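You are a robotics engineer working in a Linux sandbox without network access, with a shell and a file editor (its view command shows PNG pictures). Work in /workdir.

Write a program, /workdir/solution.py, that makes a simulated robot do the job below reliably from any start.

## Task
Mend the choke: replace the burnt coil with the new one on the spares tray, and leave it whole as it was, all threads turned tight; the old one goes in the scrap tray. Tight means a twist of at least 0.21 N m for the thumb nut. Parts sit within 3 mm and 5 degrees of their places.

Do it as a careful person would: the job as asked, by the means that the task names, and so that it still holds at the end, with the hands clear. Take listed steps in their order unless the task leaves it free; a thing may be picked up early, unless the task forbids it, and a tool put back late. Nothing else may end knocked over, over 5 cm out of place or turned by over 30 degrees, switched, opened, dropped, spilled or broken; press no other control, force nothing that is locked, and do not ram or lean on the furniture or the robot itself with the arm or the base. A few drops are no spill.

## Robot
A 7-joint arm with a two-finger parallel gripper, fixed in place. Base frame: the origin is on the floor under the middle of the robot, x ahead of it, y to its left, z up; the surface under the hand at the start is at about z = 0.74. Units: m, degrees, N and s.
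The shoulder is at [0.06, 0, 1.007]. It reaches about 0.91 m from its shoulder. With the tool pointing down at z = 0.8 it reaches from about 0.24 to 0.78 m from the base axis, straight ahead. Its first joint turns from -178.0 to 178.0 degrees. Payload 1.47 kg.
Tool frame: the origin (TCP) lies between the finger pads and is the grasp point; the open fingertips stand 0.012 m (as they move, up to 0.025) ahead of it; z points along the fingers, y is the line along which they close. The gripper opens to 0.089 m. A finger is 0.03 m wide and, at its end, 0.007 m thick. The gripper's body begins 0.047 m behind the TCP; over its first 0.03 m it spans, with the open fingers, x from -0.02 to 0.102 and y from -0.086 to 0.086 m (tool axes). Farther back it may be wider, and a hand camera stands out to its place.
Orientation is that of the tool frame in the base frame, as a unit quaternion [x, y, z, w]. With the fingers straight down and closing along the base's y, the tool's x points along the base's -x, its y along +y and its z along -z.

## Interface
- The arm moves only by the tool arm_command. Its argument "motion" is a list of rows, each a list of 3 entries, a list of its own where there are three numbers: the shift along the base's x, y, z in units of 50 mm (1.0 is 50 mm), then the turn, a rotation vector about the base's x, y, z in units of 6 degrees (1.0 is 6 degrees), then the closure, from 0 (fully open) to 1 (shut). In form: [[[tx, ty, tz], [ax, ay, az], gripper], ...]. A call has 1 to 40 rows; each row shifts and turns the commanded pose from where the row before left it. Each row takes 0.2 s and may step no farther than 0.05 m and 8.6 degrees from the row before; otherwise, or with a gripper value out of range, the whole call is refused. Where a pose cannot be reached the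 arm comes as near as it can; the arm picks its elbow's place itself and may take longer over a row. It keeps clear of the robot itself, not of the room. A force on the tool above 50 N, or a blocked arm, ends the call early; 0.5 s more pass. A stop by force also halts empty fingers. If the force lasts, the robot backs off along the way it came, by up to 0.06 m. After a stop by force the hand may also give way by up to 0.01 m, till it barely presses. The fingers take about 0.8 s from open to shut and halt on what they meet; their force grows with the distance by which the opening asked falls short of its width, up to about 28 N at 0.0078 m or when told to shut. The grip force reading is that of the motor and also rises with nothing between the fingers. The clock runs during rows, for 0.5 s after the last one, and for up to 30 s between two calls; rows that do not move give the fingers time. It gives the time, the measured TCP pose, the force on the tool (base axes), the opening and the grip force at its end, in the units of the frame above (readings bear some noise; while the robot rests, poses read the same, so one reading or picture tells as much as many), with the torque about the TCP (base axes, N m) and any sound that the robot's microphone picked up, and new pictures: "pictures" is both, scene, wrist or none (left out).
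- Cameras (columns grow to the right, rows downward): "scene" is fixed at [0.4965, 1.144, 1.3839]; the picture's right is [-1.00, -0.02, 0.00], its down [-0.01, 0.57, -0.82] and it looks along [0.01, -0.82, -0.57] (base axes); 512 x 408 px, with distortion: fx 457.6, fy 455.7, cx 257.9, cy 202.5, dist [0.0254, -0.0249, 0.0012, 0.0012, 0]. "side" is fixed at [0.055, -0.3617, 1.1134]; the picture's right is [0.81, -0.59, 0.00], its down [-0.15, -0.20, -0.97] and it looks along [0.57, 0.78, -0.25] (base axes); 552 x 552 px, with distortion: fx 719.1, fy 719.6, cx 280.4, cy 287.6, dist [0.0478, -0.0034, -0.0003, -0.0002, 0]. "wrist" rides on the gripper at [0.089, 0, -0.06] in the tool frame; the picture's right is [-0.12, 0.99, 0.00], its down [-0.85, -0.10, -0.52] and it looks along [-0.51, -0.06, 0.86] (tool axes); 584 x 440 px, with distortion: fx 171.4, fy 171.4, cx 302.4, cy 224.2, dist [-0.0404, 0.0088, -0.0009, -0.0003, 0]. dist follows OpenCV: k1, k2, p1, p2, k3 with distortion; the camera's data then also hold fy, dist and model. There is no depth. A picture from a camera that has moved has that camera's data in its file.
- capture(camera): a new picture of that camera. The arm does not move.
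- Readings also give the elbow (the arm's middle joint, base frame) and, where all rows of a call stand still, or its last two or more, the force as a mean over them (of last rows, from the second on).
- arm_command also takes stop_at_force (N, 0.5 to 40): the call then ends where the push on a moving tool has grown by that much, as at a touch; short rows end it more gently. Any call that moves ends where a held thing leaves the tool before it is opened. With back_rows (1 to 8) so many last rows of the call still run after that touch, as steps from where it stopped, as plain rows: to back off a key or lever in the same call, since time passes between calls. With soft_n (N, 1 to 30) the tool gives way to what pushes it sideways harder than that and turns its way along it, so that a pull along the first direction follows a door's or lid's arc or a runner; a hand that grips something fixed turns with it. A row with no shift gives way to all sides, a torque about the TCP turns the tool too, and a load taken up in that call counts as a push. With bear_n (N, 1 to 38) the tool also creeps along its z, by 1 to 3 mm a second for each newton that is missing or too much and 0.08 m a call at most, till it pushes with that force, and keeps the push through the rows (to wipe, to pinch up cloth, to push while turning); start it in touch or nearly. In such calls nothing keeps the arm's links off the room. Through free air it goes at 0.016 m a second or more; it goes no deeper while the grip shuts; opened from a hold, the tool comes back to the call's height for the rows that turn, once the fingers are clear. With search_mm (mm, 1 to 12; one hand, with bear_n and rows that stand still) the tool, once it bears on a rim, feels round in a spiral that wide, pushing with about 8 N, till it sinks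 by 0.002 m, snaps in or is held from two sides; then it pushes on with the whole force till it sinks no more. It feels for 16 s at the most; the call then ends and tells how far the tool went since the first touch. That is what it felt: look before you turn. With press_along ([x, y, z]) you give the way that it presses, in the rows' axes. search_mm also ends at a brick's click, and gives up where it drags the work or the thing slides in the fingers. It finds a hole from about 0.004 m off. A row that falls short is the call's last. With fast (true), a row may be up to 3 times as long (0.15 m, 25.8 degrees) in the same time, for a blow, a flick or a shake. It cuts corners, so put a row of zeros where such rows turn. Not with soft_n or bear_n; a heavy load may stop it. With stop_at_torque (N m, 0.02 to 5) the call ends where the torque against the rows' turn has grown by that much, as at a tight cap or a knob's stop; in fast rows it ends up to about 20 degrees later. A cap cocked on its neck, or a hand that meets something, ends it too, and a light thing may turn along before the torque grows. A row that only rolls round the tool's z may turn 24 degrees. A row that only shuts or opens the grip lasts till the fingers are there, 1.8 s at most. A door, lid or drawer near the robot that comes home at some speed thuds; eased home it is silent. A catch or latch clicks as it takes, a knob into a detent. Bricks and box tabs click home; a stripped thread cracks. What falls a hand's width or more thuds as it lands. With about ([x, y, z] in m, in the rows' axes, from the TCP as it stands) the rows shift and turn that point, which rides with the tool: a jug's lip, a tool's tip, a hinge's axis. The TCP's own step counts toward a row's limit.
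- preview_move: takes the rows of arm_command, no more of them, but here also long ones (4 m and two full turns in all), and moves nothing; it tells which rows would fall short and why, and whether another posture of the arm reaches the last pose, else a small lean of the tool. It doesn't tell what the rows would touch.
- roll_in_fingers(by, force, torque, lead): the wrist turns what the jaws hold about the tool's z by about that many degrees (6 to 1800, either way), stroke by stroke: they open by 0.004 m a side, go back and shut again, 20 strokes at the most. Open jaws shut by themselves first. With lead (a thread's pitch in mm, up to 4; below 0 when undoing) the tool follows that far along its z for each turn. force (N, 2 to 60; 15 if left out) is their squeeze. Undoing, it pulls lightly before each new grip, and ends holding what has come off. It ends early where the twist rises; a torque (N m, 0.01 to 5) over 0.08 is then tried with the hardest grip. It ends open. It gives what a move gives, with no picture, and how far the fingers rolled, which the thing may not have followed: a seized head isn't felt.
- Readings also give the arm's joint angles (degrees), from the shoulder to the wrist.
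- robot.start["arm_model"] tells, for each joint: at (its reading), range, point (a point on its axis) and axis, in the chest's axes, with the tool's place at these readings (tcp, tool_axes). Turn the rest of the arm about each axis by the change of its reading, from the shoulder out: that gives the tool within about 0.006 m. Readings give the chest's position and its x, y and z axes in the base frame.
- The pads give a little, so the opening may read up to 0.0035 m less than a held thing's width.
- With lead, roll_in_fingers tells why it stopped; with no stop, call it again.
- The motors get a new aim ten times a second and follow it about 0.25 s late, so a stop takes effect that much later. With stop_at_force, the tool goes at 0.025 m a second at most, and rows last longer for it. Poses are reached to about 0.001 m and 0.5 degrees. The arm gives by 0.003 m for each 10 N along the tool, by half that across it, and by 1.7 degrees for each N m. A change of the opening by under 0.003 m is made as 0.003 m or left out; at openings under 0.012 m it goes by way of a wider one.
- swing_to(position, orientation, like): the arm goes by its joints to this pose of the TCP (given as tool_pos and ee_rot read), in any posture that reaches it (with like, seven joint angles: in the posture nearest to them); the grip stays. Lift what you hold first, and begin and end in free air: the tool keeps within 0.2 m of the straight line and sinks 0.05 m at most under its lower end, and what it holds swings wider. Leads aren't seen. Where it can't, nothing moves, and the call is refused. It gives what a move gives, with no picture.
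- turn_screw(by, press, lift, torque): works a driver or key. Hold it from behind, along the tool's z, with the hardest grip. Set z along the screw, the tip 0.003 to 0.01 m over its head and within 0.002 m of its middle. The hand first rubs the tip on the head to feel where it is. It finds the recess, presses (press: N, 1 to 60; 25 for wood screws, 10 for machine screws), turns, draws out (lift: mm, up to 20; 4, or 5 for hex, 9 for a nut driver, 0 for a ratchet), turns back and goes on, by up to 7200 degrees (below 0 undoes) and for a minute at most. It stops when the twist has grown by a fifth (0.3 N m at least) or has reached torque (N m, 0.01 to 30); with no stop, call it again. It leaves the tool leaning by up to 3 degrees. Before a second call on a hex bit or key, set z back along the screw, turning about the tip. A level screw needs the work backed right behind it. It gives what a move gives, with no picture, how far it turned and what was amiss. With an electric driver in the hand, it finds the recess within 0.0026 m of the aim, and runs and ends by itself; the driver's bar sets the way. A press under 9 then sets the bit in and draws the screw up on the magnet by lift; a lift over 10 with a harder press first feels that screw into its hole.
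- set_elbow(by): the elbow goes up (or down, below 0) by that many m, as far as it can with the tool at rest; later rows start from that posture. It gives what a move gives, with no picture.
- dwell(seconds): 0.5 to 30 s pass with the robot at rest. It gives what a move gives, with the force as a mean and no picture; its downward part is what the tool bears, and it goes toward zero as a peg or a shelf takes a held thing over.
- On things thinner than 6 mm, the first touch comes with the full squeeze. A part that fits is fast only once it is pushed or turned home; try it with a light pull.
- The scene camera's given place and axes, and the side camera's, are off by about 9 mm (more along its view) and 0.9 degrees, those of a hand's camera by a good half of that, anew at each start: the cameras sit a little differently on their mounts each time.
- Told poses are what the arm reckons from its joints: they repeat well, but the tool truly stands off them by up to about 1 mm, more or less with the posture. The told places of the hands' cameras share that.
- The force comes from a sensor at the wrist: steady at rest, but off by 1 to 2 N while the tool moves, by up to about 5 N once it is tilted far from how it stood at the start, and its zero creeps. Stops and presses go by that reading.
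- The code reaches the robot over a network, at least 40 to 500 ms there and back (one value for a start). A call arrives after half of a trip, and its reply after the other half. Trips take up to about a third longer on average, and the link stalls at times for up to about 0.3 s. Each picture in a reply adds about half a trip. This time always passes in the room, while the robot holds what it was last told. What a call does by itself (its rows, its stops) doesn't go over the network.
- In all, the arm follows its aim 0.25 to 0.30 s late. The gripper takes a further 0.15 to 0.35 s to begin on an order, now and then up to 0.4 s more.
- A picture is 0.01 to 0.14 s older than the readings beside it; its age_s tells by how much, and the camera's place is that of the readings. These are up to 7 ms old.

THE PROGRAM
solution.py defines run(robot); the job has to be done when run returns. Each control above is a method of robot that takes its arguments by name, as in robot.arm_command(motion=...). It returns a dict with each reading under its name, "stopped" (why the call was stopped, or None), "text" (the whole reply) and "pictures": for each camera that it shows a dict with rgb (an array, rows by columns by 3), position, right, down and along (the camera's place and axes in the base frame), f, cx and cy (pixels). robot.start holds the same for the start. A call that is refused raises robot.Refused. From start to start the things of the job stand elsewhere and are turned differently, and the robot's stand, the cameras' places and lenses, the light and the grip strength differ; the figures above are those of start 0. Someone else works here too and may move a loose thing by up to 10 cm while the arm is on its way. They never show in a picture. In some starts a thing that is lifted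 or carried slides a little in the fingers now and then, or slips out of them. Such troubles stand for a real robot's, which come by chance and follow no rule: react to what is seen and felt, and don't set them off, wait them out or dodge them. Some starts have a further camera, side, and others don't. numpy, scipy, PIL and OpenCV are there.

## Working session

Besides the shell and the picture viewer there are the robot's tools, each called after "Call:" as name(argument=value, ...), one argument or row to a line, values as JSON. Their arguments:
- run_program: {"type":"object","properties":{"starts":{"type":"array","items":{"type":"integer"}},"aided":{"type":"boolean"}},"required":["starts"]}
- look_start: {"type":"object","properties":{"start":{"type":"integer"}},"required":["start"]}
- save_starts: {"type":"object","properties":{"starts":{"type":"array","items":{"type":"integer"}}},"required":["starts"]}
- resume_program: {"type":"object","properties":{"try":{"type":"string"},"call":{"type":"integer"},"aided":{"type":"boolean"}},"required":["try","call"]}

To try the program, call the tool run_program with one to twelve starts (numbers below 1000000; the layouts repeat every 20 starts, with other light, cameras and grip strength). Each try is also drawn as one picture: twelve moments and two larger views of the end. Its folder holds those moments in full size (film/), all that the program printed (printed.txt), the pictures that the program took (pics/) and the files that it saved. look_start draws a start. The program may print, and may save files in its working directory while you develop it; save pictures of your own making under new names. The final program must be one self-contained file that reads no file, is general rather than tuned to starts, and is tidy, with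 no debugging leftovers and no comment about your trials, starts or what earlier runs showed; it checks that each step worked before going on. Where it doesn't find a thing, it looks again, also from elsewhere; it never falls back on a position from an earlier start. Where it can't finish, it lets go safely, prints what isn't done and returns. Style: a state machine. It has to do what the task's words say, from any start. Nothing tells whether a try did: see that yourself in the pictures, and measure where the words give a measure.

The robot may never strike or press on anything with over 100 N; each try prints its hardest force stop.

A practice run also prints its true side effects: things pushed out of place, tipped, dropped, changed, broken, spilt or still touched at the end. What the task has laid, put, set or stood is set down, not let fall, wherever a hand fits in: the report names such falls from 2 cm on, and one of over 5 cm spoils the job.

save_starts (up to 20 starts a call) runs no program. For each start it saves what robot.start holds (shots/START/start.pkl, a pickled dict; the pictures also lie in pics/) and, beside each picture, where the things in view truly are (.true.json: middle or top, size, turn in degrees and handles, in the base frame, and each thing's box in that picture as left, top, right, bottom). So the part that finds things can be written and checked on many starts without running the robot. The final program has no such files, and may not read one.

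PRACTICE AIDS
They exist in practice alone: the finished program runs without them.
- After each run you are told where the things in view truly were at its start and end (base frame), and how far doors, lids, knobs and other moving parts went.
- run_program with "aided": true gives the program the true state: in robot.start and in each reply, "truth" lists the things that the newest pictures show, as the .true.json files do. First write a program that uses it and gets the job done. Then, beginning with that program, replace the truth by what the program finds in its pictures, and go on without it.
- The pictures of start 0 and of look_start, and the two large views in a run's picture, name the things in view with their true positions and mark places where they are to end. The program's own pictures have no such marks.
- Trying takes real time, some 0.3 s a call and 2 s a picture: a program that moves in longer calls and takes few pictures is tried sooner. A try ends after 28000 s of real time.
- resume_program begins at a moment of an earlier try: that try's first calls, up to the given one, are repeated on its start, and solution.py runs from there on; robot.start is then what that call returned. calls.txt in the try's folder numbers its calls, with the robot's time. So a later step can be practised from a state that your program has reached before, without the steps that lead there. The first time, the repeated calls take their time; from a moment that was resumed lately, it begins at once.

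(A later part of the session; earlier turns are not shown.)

Call:
run_program(
  starts=[52,53,54,55,56,57,58,59,60,61,63,67],
  aided=true,
)

```text
start 52: the program ran to its end; ended at 1759 s after 1080 calls; force stops 0; side effects: none; picture: runs/029_start52/film.png
truly, at the start (base frame, m): choke core middle [0.319, 0.534, 0.8], turned -8.0 degrees; coil middle [0.285, 0.539, 0.798], turned -8.0 degrees; coil middle [0.118, 0.658, 0.773], turned 17.0 degrees; yoke bar middle [0.319, 0.534, 0.834], turned -8.0 degrees; thumb nut middle [0.285, 0.539, 0.85], turned -8.0 degrees; thumb nut middle [0.353, 0.529, 0.85], turned -8.0 degrees; burnt coil middle [0.353, 0.529, 0.798], turned -8.0 degrees; scrap tray top [0.393, 0.382, 0.749], turned 88.0 degrees; spares tray middle [0.101, 0.657, 0.751], turned -59.0 degrees; scrap tray middle [0.393, 0.382, 0.758], turned 88.0 degrees
truly, at the end (base frame, m): 
burnt#225:0/45s yoke#274:0/44s nut#318:0/72s nut#407:1/84s coil#504:0/94s yoke#577:0/86s nut#672:0/38s nut#717:0/70s coil#789:0/89s yoke#863:0/56s nut#941:0/75s nut#1029:1/73s

start 53: the program ran to its end; ended at 2308 s after 1173 calls; force stops 0; side effects: ck yoke on the floor; picture: runs/029_start53/film.png
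truly, at the start (base frame, m): choke core middle [0.536, 0.383, 0.801], turned -75.0 degrees; coil middle [0.527, 0.416, 0.799], turned -75.0 degrees; coil middle [0.442, 0.748, 0.774], turned 128.0 degrees; yoke bar middle [0.536, 0.383, 0.835], turned -75.0 degrees; thumb nut middle [0.527, 0.416, 0.851], turned -75.0 degrees; thumb nut middle [0.545, 0.351, 0.851], turned -75.0 degrees; burnt coil middle [0.545, 0.35, 0.799], turned -75.0 degrees; scrap tray top [0.623, 0.12, 0.752], turned -85.0 degrees
truly, at the end (base frame, m): choke core middle [0.536, 0.383, 0.801], turned -75.0 degrees; coil middle [0.528, 0.415, 0.799], turned -75.0 degrees; coil middle [0.656, 0.283, 0.771], turned 26.0 degrees; yoke bar middle [0.195, 0.217, 0.016], turned -161.0 degrees; thumb nut middle [0.435, 0.323, 0.755], turned -118.0 degrees; thumb nut middle [0.514, 0.35, 0.768], turned -146.0 degrees; burnt coil middle [0.619, 0.119, 0.776], turned -85.0 degrees; scrap tray top [0.623, 0.12, 0.752], turned -85.0 degrees; leaflet middle [0.84, 0.317, 0.889], turned -97.0 degrees; scrap tray middle [0.623, 0.12, 0.762], turned -85.0 degrees; spares tray middle [0.462, 0.76, 0.752], turned -89.0 degrees
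burnt#223:2/112s yoke#300:0/87s nut#371:0/86s nut#442:0/72s coil#540:0/88s yoke#614:0/43s nut#684:0/36s nut#780:0/74s coil#848:0/87s yoke#920:LOST/716s

start 54: the program ran to its end; ended at 2130 s after 1000 calls; force stops 0; side effects: none; picture: runs/029_start54/film.png
truly, at the start (base frame, m): choke core middle [0.521, 0.433, 0.804], turned -154.0 degrees; coil middle [0.514, 0.647, 0.776], turned -178.0 degrees; coil middle [0.49, 0.418, 0.802], turned -154.0 degrees; yoke bar middle [0.521, 0.433, 0.839], turned -154.0 degrees; thumb nut middle [0.553, 0.449, 0.855], turned -154.0 degrees; thumb nut middle [0.49, 0.418, 0.855], turned -154.0 degrees; burnt coil middle [0.553, 0.449, 0.802], turned -154.0 degrees; scrap tray top [0.5, 0.129, 0.752], turned -109.0 degrees; scrap tray middle [0.5, 0.129, 0.762], turned -109.0 degrees
truly, at the end (base frame, m): 
burnt#238:1/102s yoke#302:0/57s nut#345:0/233s nut#474:1/72s coil#553:0/52s yoke#599:0/54s nut#645:0/168s nut#739:1/81s coil#797:0/113s yoke#870:0/53s nut#913:0/169s

start 55: the program ran to its end; ended at 2599 s after 1334 calls; force stops 0; side effects: ck coil2 is still touched; picture: runs/029_start55/film.png
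truly, at the start (base frame, m): choke core middle [0.355, 0.432, 0.808], turned -114.0 degrees; coil middle [0.444, 0.768, 0.778], turned 51.0 degrees; coil middle [0.341, 0.398, 0.805], turned -114.0 degrees; yoke bar middle [0.355, 0.432, 0.844], turned -114.0 degrees; thumb nut middle [0.37, 0.465, 0.861], turned -114.0 degrees; thumb nut middle [0.341, 0.399, 0.861], turned -114.0 degrees; burnt coil middle [0.37, 0.465, 0.805], turned -114.0 degrees; scrap tray top [0.435, 0.16, 0.754], turned -98.0 degrees; scrap tray middle [0.435, 0.16, 0.764], turned -98.0 degrees; leaflet middle [0.719, 0.374, 0.886], turned -82.0 degrees
truly, at the end (base frame, m): choke core middle [0.355, 0.432, 0.808], turned -114.0 degrees; coil middle [0.052, 0.103, 0.766], turned -50.0 degrees; coil middle [0.34, 0.399, 0.805], turned -114.0 degrees; yoke bar middle [0.475, 0.332, 0.759], turned 176.0 degrees; thumb nut middle [0.515, 0.452, 0.757], turned -80.0 degrees; thumb nut middle [0.44, 0.605, 0.757], turned 93.0 degrees; burnt coil middle [0.431, 0.163, 0.78], turned -32.0 degrees; scrap tray top [0.435, 0.16, 0.754], turned -98.0 degrees; scrap tray middle [0.435, 0.16, 0.764], turned -98.0 degrees; leaflet middle [0.719, 0.374, 0.886], turned -82.0 degrees
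burnt#239:3/168s yoke#338:0/44s nut#383:2/153s nut#523:1/185s coil#671:0/41s yoke#728:1/52s nut#800:1/200s nut#981:0/91s coil#1057:LOST/683s

start 56: the program ran to its end; ended at 2027 s after 1138 calls; force stops 0; side effects: ck nut2 is still touched; picture: runs/029_start56/film.png
truly, at the start (base frame, m): choke core middle [0.548, 0.413, 0.797], turned -151.0 degrees; coil middle [0.543, 0.649, 0.768], turned 22.0 degrees; coil middle [0.516, 0.396, 0.794], turned -151.0 degrees; yoke bar middle [0.548, 0.413, 0.833], turned -151.0 degrees; thumb nut middle [0.58, 0.431, 0.85], turned -151.0 degrees; thumb nut middle [0.517, 0.396, 0.85], turned -151.0 degrees; burnt coil middle [0.58, 0.431, 0.794], turned -151.0 degrees; scrap tray top [0.614, 0.042, 0.743], turned -98.0 degrees; scrap tray middle [0.614, 0.042, 0.754], turned -98.0 degrees
truly, at the end (base frame, m): choke core middle [0.548, 0.413, 0.797], turned -151.0 degrees; coil middle [0.608, 0.213, 0.764], turned 110.0 degrees; coil middle [0.517, 0.396, 0.794], turned -151.0 degrees; yoke bar middle [0.468, 0.513, 0.748], turned -153.0 degrees; thumb nut middle [0.63, 0.319, 0.753], turned 5.0 degrees; thumb nut middle [0.628, 0.314, 0.774], turned 107.0 degrees; burnt coil middle [0.618, 0.043, 0.769], turned -12.0 degrees; scrap tray top [0.614, 0.042, 0.743], turned -98.0 degrees; leaflet middle [0.807, 0.384, 0.876], turned -85.0 degrees; scrap tray middle [0.614, 0.042, 0.754], turned -98.0 degrees; spares tray middle [0.52, 0.655, 0.744], turned -88.0 degrees
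burnt#224:0/68s yoke#319:1/45s nut#362:0/41s nut#409:0/41s coil#479:0/129s yoke#579:0/50s nut#623:0/193s nut#810:0/96s coil#889:0/129s yoke#985:0/46s nut#1027:LOST/186s

start 57: the program ran to its end; ended at 1815 s after 956 calls; force stops 0; side effects: none; picture: runs/029_start57/film.png
truly, at the start (base frame, m): choke core middle [0.507, 0.315, 0.801], turned -55.0 degrees; coil middle [0.583, 0.651, 0.774], turned -165.0 degrees; coil middle [0.527, 0.287, 0.799], turned -55.0 degrees; yoke bar middle [0.507, 0.315, 0.836], turned -55.0 degrees; thumb nut middle [0.487, 0.343, 0.852], turned -55.0 degrees; thumb nut middle [0.526, 0.288, 0.852], turned -55.0 degrees; burnt coil middle [0.487, 0.343, 0.799], turned -55.0 degrees; scrap tray top [0.482, 0.082, 0.751], turned -89.0 degrees
truly, at the end (base frame, m): choke core middle [0.507, 0.315, 0.801], turned -55.0 degrees; coil middle [0.588, 0.395, 0.77], turned -144.0 degrees; coil middle [0.526, 0.288, 0.799], turned -55.0 degrees; yoke bar middle [0.648, 0.195, 0.756], turned -161.0 degrees; thumb nut middle [0.467, 0.496, 0.754], turned -91.0 degrees; thumb nut middle [0.428, 0.166, 0.76], turned 109.0 degrees; burnt coil middle [0.492, 0.087, 0.775], turned -64.0 degrees; scrap tray top [0.493, 0.085, 0.751], turned -92.0 degrees; spares tray middle [0.585, 0.633, 0.752], turned -111.0 degrees; leaflet middle [0.819, 0.487, 0.88], turned -97.0 degrees; scrap tray middle [0.493, 0.085, 0.762], turned -92.0 degrees
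burnt#237:0/86s yoke#293:0/50s nut#339:0/98s nut#412:0/43s coil#484:0/92s yoke#557:0/52s nut#602:1/64s nut#656:0/43s coil#703:0/96s yoke#775:0/49s nut#818:LOST/112s nut#895:0/102s

start 58: the program ran to its end; ended at 2677 s after 1300 calls; force stops 0; side effects: ck burnt was dropped, not set down; ck yoke was dropped, not set down; ck coil2 was dropped, not set down; picture: runs/029_start58/film.png
truly, at the start (base frame, m): choke core middle [0.479, 0.483, 0.794], turned -52.0 degrees; coil middle [0.489, 0.68, 0.765], turned 114.0 degrees; coil middle [0.501, 0.454, 0.792], turned -52.0 degrees; yoke bar middle [0.479, 0.483, 0.831], turned -52.0 degrees; thumb nut middle [0.457, 0.512, 0.848], turned -52.0 degrees; thumb nut middle [0.501, 0.454, 0.848], turned -52.0 degrees; burnt coil middle [0.457, 0.512, 0.792], turned -52.0 degrees; scrap tray top [0.406, 0.28, 0.741], turned 105.0 degrees; scrap tray middle [0.406, 0.28, 0.751], turned 105.0 degrees
truly, at the end (base frame, m): choke core middle [0.479, 0.483, 0.794], turned -52.0 degrees; coil middle [0.62, 0.224, 0.761], turned -157.0 degrees; coil middle [0.501, 0.454, 0.792], turned -52.0 degrees; yoke bar middle [0.358, 0.582, 0.746], turned -73.0 degrees; thumb nut middle [0.359, 0.442, 0.744], turned -44.0 degrees; thumb nut middle [0.589, 0.339, 0.744], turned -146.0 degrees; burnt coil middle [0.402, 0.278, 0.766], turned 104.0 degrees; scrap tray top [0.407, 0.28, 0.741], turned 105.0 degrees; scrap tray middle [0.407, 0.28, 0.751], turned 105.0 degrees; spares tray middle [0.496, 0.69, 0.742], turned -80.0 degrees
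burnt#208:0/53s yoke#288:0/44s nut#367:1/212s nut#522:0/92s coil#620:0/90s yoke#695:0/63s nut#727:LOST/400s yoke#931:0/66s nut#1276:3/36s

start 59: the program ran to its end; ended at 2040 s after 983 calls; force stops 0; side effects: ck yoke was dropped, not set down; ck coil2 was dropped, not set down; ck nut1 was dropped, not set down; picture: runs/029_start59/film.png
truly, at the start (base frame, m): choke core middle [0.286, 0.513, 0.8], turned -43.0 degrees; coil middle [0.26, 0.537, 0.797], turned -43.0 degrees; coil middle [0.02, 0.688, 0.771], turned 6.0 degrees; yoke bar middle [0.286, 0.513, 0.835], turned -43.0 degrees; thumb nut middle [0.26, 0.537, 0.852], turned -43.0 degrees; thumb nut middle [0.312, 0.489, 0.852], turned -43.0 degrees; burnt coil middle [0.313, 0.489, 0.797], turned -43.0 degrees; scrap tray top [0.558, 0.194, 0.747], turned -40.0 degrees; scrap tray middle [0.558, 0.194, 0.756], turned -40.0 degrees
truly, at the end (base frame, m): 
burnt#241:0/72s yoke#290:0/169s nut#383:1/144s nut#566:1/50s coil#652:1/103s yoke#724:0/52s nut#769:0/54s nut#847:0/90s coil#915:0/47s yoke#942:LOST/77s

start 60: the program ran to its end; ended at 2019 s after 1091 calls; force stops 0; side effects: none; picture: runs/029_start60/film.png
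truly, at the start (base frame, m): choke core middle [0.608, 0.352, 0.799], turned -33.0 degrees; coil middle [0.577, 0.372, 0.797], turned -33.0 degrees; coil middle [0.493, 0.652, 0.77], turned 68.0 degrees; yoke bar middle [0.608, 0.352, 0.836], turned -33.0 degrees; thumb nut middle [0.577, 0.372, 0.854], turned -33.0 degrees; thumb nut middle [0.639, 0.332, 0.854], turned -33.0 degrees; burnt coil middle [0.639, 0.331, 0.797], turned -33.0 degrees; scrap tray top [0.566, 0.101, 0.744], turned -90.0 degrees; scrap tray middle [0.566, 0.101, 0.753], turned -90.0 degrees
truly, at the end (base frame, m): choke core middle [0.608, 0.352, 0.799], turned -33.0 degrees; coil middle [0.578, 0.372, 0.797], turned -33.0 degrees; coil middle [0.468, 0.312, 0.766], turned -2.0 degrees; yoke bar middle [0.688, 0.193, 0.75], turned -47.0 degrees; thumb nut middle [0.568, 0.231, 0.748], turned 81.0 degrees; thumb nut middle [0.815, 0.618, 0.755], turned -159.0 degrees; burnt coil middle [0.559, 0.072, 0.769], turned 10.0 degrees; scrap tray top [0.561, 0.054, 0.744], turned -76.0 degrees; scrap tray middle [0.561, 0.054, 0.753], turned -76.0 degrees; leaflet middle [0.91, 0.314, 0.873], turned -106.0 degrees
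burnt#209:0/45s yoke#257:1/129s nut#344:0/97s nut#436:1/42s coil#502:0/70s yoke#568:0/48s nut#615:0/43s nut#662:0/85s coil#777:2/226s yoke#910:0/104s nut#1037:0/90s

start 61: the program ran to its end; ended at 2125 s after 838 calls; force stops 0; side effects: ck yoke on the floor; picture: runs/029_start61/film.png
truly, at the start (base frame, m): choke core middle [0.453, 0.541, 0.793], turned -156.0 degrees; coil middle [0.417, 0.762, 0.763], turned 136.0 degrees; coil middle [0.419, 0.526, 0.791], turned -156.0 degrees; yoke bar middle [0.454, 0.541, 0.83], turned -156.0 degrees; thumb nut middle [0.488, 0.557, 0.848], turned -156.0 degrees; thumb nut middle [0.419, 0.526, 0.848], turned -156.0 degrees; burnt coil middle [0.488, 0.557, 0.791], turned -156.0 degrees; scrap tray top [0.359, 0.345, 0.737], turned -165.0 degrees; scrap tray middle [0.359, 0.345, 0.747], turned -165.0 degrees
truly, at the end (base frame, m): 
burnt#206:0/64s yoke#256:0/53s nut#299:LOST/146s coil#430:0/107s yoke#503:LOST/916s nut#785:0/109s

start 63: the program ran to its end; ended at 3998 s after 1867 calls; force stops 0; side effects: ck nut1 on the floor; picture: runs/029_start63/film.png
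truly, at the start (base frame, m): choke core middle [0.657, -0.031, 0.796], turned -111.0 degrees; coil middle [0.67, 0.001, 0.794], turned -111.0 degrees; coil middle [0.872, 0.109, 0.769], turned -133.0 degrees; yoke bar middle [0.657, -0.031, 0.83], turned -111.0 degrees; thumb nut middle [0.67, 0.0, 0.846], turned -111.0 degrees; thumb nut middle [0.645, -0.063, 0.846], turned -111.0 degrees; burnt coil middle [0.645, -0.063, 0.794], turned -111.0 degrees; scrap tray top [0.35, -0.369, 0.746], turned -130.0 degrees
truly, at the end (base frame, m): choke core middle [0.657, -0.031, 0.796], turned -111.0 degrees; coil middle [0.67, 0.0, 0.794], turned -111.0 degrees; coil middle [0.872, 0.109, 0.769], turned -133.0 degrees; yoke bar middle [0.657, -0.031, 0.83], turned -111.0 degrees; thumb nut middle [0.369, 0.698, 0.009], turned -176.0 degrees; thumb nut middle [0.645, -0.063, 0.846], turned -111.0 degrees; burnt coil middle [0.645, -0.063, 0.794], turned -111.0 degrees; scrap tray top [0.35, -0.369, 0.746], turned -130.0 degrees; leaflet middle [0.706, -0.282, 0.875], turned -133.0 degrees; spares tray middle [0.876, 0.087, 0.747], turned -155.0 degrees
1867 Not done: REMOVE_NUTS, REMOVE_YOKE, SCRAP_BURNT_COIL, FIT_NEW_COIL, FIT_YOKE, FIT_NUTS, INSPECT

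start 67: the program ran to its end; ended at 1955 s after 1139 calls; force stops 0; side effects: ck nut1 was dropped, not set down; ck nut2 was dropped, not set down; picture: runs/029_start67/film.png
truly, at the start (base frame, m): choke core middle [0.335, -0.414, 0.791], turned -126.0 degrees; coil middle [0.687, -0.376, 0.761], turned 126.0 degrees; coil middle [0.313, -0.445, 0.789], turned -126.0 degrees; yoke bar middle [0.335, -0.414, 0.829], turned -126.0 degrees; thumb nut middle [0.357, -0.384, 0.846], turned -126.0 degrees; thumb nut middle [0.313, -0.445, 0.846], turned -126.0 degrees; burnt coil middle [0.357, -0.384, 0.789], turned -126.0 degrees; scrap tray top [0.067, -0.435, 0.735], turned 170.0 degrees; leaflet middle [0.362, -0.626, 0.866], turned -169.0 degrees; spares tray middle [0.696, -0.358, 0.736], turned -124.0 degrees
truly, at the end (base frame, m): choke core middle [0.335, -0.414, 0.791], turned -126.0 degrees; coil middle [0.355, -0.255, 0.757], turned -131.0 degrees; coil middle [0.313, -0.445, 0.789], turned -126.0 degrees; yoke bar middle [0.495, -0.415, 0.741], turned -155.0 degrees; thumb nut middle [0.334, -0.403, 0.772], turned 104.0 degrees; thumb nut middle [0.235, -0.335, 0.74], turned -99.0 degrees; burnt coil middle [0.066, -0.436, 0.761], turned 80.0 degrees; scrap tray top [0.067, -0.435, 0.735], turned 170.0 degrees; scrap tray middle [0.067, -0.435, 0.744], turned 170.0 degrees; leaflet middle [0.362, -0.627, 0.866], turned -169.0 degrees
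burnt#260:0/48s yoke#312:1/74s nut#370:0/39s nut#416:0/39s coil#504:1/91s yoke#576:1/82s nut#640:1/119s nut#764:1/112s coil#893:1/91s yoke#964:0/41s nut#1008:0/100s nut#1108:0/40s
```

```bash
cd /workdir; cat dev/tr.sh dev/bang.sh; grep -n '!!' runs/029_start63/trace.txt | head -20
```

```text
#!/bin/sh
# tr.sh RUN START FROM TO : compact trace by call numbers
awk -v a=$3 -v b=$4 '/^#/{n=substr($1,2)+0} n>=a&&n<=b' /workdir/runs/$(printf %03d $1)_start$2/trace.txt | sed -E 's#([a-z_]+/)+([a-z_]+/[a-z_]+)#\2#; s/_force=/f/; s/in row/r/; s/the tool went since the first touch/went/; s/([^0-9])0\./\1./g' | cut -c1-${5:-165}
#!/bin/sh
# bang.sh RUN [N]: setbacks per start
for d in /workdir/runs/$(printf %03d $1)_start*; do echo "${d##*start}: $(awk '/^#/{n=$1} /^!!/&&!/mended/{print n, $0}' $d/trace.txt | sed 's/!! //; s/the //g; s/a part slipped out of fingers/SLIP/' | cut -c1-56 | head -${2:-5} | tr '\n' '|')"; done
91:!! REMOVE_NUTS: a part slipped out of the fingers
298:!! REMOVE_NUTS: the thumb nut is not to be found
845:!! REMOVE_NUTS: the thumb nut is not to be found
1168:!! REMOVE_NUTS: the fingers did not shut squarely on the thumb nut
1595:!! REMOVE_NUTS: the thumb nut is not to be found
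1935:!! REMOVE_NUTS: the fingers did not shut squarely on the thumb nut
2293:!! REMOVE_NUTS: the thumb nut is not to be found
3048:!! REMOVE_NUTS: the thumb nut is not to be found
3051:!! Not done: REMOVE_NUTS, REMOVE_YOKE, SCRAP_BURNT_COIL, FIT_NEW_COIL, FIT_YOKE, FIT_NUTS, INSPECT
```

```bash
cd /workdir && sed -n 70,110p runs/029_start63/trace.txt | sed -E 's#([a-z_]+/)+([a-z_]+/[a-z_]+)#\2#' | cut -c1-220; cat dev/ev.py; cat dev/t12.py
```

```text
#60 t156.3 shut/open 1  p[0.6699,0.0002,0.871] h-149.9 t0.2,0.1 j142 F[-0.7,0.3,-0.3] M0.01 w0.026 g28 
#61 t160.0 unscrew/spin 14  p[0.6696,0.0005,0.8718] h150.3 t-0.1,-0.1 j-137 F[-0.6,0.2,-0.5] M0.01 w0.026 g27 
#62 t161.4 regrip/open 1  p[0.6696,0.0005,0.8718] h150.2 t-0.1,-0.1 j-137 F[-0.4,0.1,-0.6] M0.0 w0.0381 g0 
#63 t165.0 regrip/spin 14  p[0.6702,0.0004,0.872] h-150.3 t-0.0,0.0 j142 F[-0.4,-0.1,-0.2] M0.0 w0.0381 g0 
#64 t166.1 regrip/move 1  p[0.67,-0.0,0.8717] h-149.6 t-0.0,0.0 j142 F[-0.3,0.2,-0.3] M0.0 w0.0381 g0 
#65 t167.7 shut/open 1  p[0.6699,0.0002,0.8718] h-149.6 t-0.0,0.0 j142 F[-0.5,0.2,-0.2] M0.0 w0.0268 g28 
#66 t171.3 unscrew/spin 14  p[0.6698,0.0002,0.8727] h150.6 t-0.2,0.1 j-138 F[3.3,0.7,-1.7] M0.0 w0.0268 g28 
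#67 t172.7 regrip/open 1  p[0.6693,-0.0002,0.8736] h150.6 t-0.3,-0.1 j-138 F[0.5,0.1,-1.3] M0.0 w0.0381 g0 
#68 t176.4 regrip/spin 14  p[0.6698,-0.0004,0.8731] h-150.6 t0.1,-0.4 j143 F[-0.3,-0.4,-0.6] M0.0 w0.0381 g0 
#69 t177.4 regrip/move 1  p[0.6699,0.0005,0.8733] h-149.7 t0.1,0.1 j142 F[-0.3,0.0,-0.6] M0.0 w0.0381 g0 
#70 t179.0 shut/open 1  p[0.6699,0.0003,0.8735] h-149.7 t-0.0,0.1 j142 F[-0.1,-0.3,-0.6] M0.0 w0.0268 g28 
#71 t182.6 unscrew/spin 14  p[0.6699,0.0002,0.8742] h150.1 t-0.2,0.2 j-138 F[-0.5,-0.6,-0.8] M-0.01 w0.0268 g28 
#72 t184.0 draw_off/ease 11 _force=4.0 p[0.6699,0.0002,0.8742] h150.2 t-0.2,0.2 j-138 F[-0.5,-0.3,-1.5] M0.0 w0.0268 g27 in row 3: FORCE
#73 t185.5 ease/rest 3  p[0.6699,0.0002,0.8742] h150.1 t-0.2,0.3 j-138 F[-0.5,-0.3,-0.8] M0.0 w0.0268 g28 
#74 t186.9 regrip/open 1  p[0.6699,0.0002,0.8743] h150.2 t-0.2,0.2 j-138 F[-0.3,-0.2,-0.5] M0.0 w0.0381 g0 
#75 t190.5 regrip/spin 14  p[0.6702,-0.0002,0.8747] h-150.0 t-0.2,0.3 j141 F[-0.5,-0.1,-0.5] M0.0 w0.0381 g0 
#76 t191.6 regrip/move 1  p[0.6695,0.0012,0.8735] h-149.7 t0.3,-0.2 j142 F[-0.1,-0.1,-0.6] M0.0 w0.0381 g0 
#77 t193.2 shut/open 1  p[0.6699,0.0004,0.8734] h-149.8 t0.3,-0.3 j142 F[0.6,-0.8,-0.6] M-0.01 w0.026 g28 
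#78 t196.8 unscrew/spin 14  p[0.6694,0.0004,0.8744] h150.3 t0.1,0.1 j-138 F[1.2,-2.1,-0.5] M-0.01 w0.026 g28 
#79 t199.8 draw_off/ease 11 _force=4.0 p[0.6695,0.001,0.8884] h150.2 t0.1,0.1 j-138 F[-0.4,-0.1,-1.3] M0.0 w0.026 g28 
#80 t201.6 travel/follow 11  p[0.6089,-0.0581,0.8951] h138.2 t0.1,0.1 j-135 F[-0.9,0.1,-0.7] M-0.01 w0.0 g22 in row 5: the held thing left the tool heard=thud
!! REMOVE_NUTS: a part slipped out of the fingers
#81 t203.4 release/open 1  p[0.6085,-0.058,0.8954] h138.2 t0.1,-0.0 j-135 F[-0.4,-0.0,-0.6] M0.0 w0.0361 g0  heard=thud
#82 t205.1 release/move 4  p[0.609,-0.0584,0.9343] h138.2 t0.1,-0.0 j-136 F[-0.7,-0.1,-0.5] M0.0 w0.0361 g0 
#83 t206.3 travel/follow 2  p[0.6092,-0.0584,0.9343] h138.2 t0.1,-0.0 j-136 F[-0.5,0.0,-0.6] M-0.01 w0.0361 g0 
#84 t212.1 travel/follow 25  p[0.5595,-0.0543,0.9079] h-5.8 t-0.1,0.3 j2 F[-0.3,-0.1,-0.6] M0.0 w0.0361 g0 
#85 PICTURE 12 look_over/look
    locate NUT[0] r0.02 NONE 0.0s
    locate NUT[0] r0.3 NONE 0.6s
#86 t214.8 travel/follow 4  p[0.5589,-0.0528,0.9973] h-5.7 t-0.0,-0.1 j1 F[-0.3,-0.1,-0.8] M0.0 w0.0361 g0 
#87 PICTURE 13 look_over/look
    locate NUT[0] r0.02 NONE 0.0s
    locate NUT[1] r0.3 [0.6746 0.2223 0.7493] yaw -47.9 sc 0.969 moved [ 65.1 280.9   7. ] col 0.72 edge 0.72 0.7s
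#88 t219.1 travel/follow 11  p[0.5822,-0.0169,0.907] h-56.1 t0.1,0.2 j57 F[-0.4,-0.1,-0.5] M0.01 w0.0361 g0 
#89 PICTURE 14 look_over/look
    locate NUT[0] r0.02 NONE 0.0s
    locate NUT[0] r0.3 NONE 0.8s
#90 t226.8 travel/follow 28  p[0.6117,-0.1091,1.0182] h94.2 t0.2,-0.2 j-100 F[-0.3,0.0,-0.7] M0.01 w0.0361 g0 
#91 PICTURE 15 look_over/look
    locate NUT[0] r0.02 NONE 0.0s
    locate NUT[0] r0.3 NONE 0.6s
"""ev.py RUN START FROM TO [max]: very compact events"""
import sys,re
run,s,a,b=map(int,sys.argv[1:5]); mx=int(sys.argv[5]) if len(sys.argv)>5 else 14
n=0; out=[]
for l in open(f'/workdir/runs/{run:03d}_start{s}/trace.txt'):
    if l[0]=='#': n=int(l.split()[0][1:])
    if not a<=n<=b: continue
    m=re.match(r'#\d+ \S+ (\S+) .*p\[(.*?)\] h(\S+) t(\S+),(\S+) j(\S+) F(\S+) .* w(\S+) g\S+ ?(.*)',l)
    f=lambda v:','.join(f'{1000*float(x):.0f}' for x in v)
    if m:
        k=m[1].split('/')[-2:]; st='FORCE' in m[9]
        if k in (['shut','open'],['release','open']) or (k[0]=='approach' and st) or (k[0]=='feel_top' and st):
            out.append(f"#{n} {k[0]} {f(m[2].split(','))} h{float(m[3]):.0f} t{float(m[4]):.0f}"+(f' l{float(m[5]):.0f}' if abs(float(m[5]))>3 else '')+(f' F{m[7]}' if st else f' w{f([m[8]])}'))
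    m=re.match(r'\s+locate (\S+) r(\S+) \[(.*?)\] yaw (\S+) sc (\S+) .*col (\S+) edge (\S+)',l)
    if m and m[1]!='CHOKE': out.append(f"#{n} {m[1][0]}{m[1][-2]} r{m[2][1:]} {f(m[3].split())} y{float(m[4]):.0f} {m[6].lstrip('0')}/{m[7].lstrip('0')}")
    if re.match(r'\s+locate \S+ r0.015 NONE',l): out.append(f'#{n} near-NONE')
    if l.startswith('!!'): out.append('!!'+l[3:].strip().replace('the ','')[-30:])
print(f'[{s}]',' | '.join(out[:mx]))
from vis import *
import re
def truth_of(L,o,part,b):
    """True record of the part in picture o."""
    name={'new coil':'coil','yoke':'yoke bar'}.get(part.name,part.name); T=things(o,name)
    if part.name=='new coil': T=[t for t in T if length(np.array(t['centre'])-b.core.to_world((-35,0,54)))>.01]
    if name=='thumb nut':
        other=[p for p in b.nuts if p is not part][0]; q=b.core.to_world((other.leg,0,107)) if other.mounted else other.body.position
        T=sorted(T,key=lambda t:-length(np.array(t['centre'])-q))[:1]; T=[t for t in T if length(np.array(t['centre'])-q)>.02]
    return T[0] if T else None
def episodes(run,s):
    n=0; out=[]
    for l in open(f'/workdir/runs/{run:03d}_start{s}/trace.txt'):
        if l[0]=='#': n=int(l.split()[0][1:])
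        m=re.match(r'!! RESULT (\w+)#(\d+):(\w+)',l)
        if m: out.append((m[1],int(m[2]),n,m[3]))
    return out
def part_of(L,kind,a):
    i=next(i for i,o in enumerate(L) if o['n']>a); b=bench_of(L[i])
    if kind!='nut': return {'coil':4,'yoke':2,'burnt':3}[kind]
    c=bench_of(L[i-1]); return int(np.argmax([length(p.body.position-q.body.position) for p,q in zip(b.nuts,c.nuts)]))
if __name__=='__main__':
    run=int(sys.argv[1]); ims=[]
    for d in sorted(glob.glob(f'/workdir/runs/{run:03d}_start*'),key=lambda d:int(d.split('start')[-1])):
        s=int(d.split('start')[-1]); L=logs(run,s)
        for kind,a,e,res in episodes(run,s):
            if res not in ('LOST','3'): continue
            k=part_of(L,kind,a); best=None
            for o in [o for o in L if a<o['n']<e][:7]:
                b=bench_of(o); t=truth_of(L,o,b.parts[k],b)
                if t:
                    c=np.array(t['centre']); v=wview(o); v.blockers+=[b.choke]*int(length((c-b.core.position)[:2])>.05)
                    if best is not None and length(c-best[2])>.005: break
                    q=length(v.eye-c)+(not v.sees(c[None]+.005*UP)[0])
                    if best is None or q<best[0]: best=q,o,c,t,b
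            if best:
                q,o,c,t,b=best
                if c[2]>.5: ims.append(crop(o,c,.05 if kind=='nut' else .075,200,f"{s}#{a} z{(c[2]-b.height)*1000:.0f} t{t['tilt']}"))
                else: print(s,a,kind,'floor')
            else: print(s,a,kind,'unseen')
    sheet(ims,6)
```

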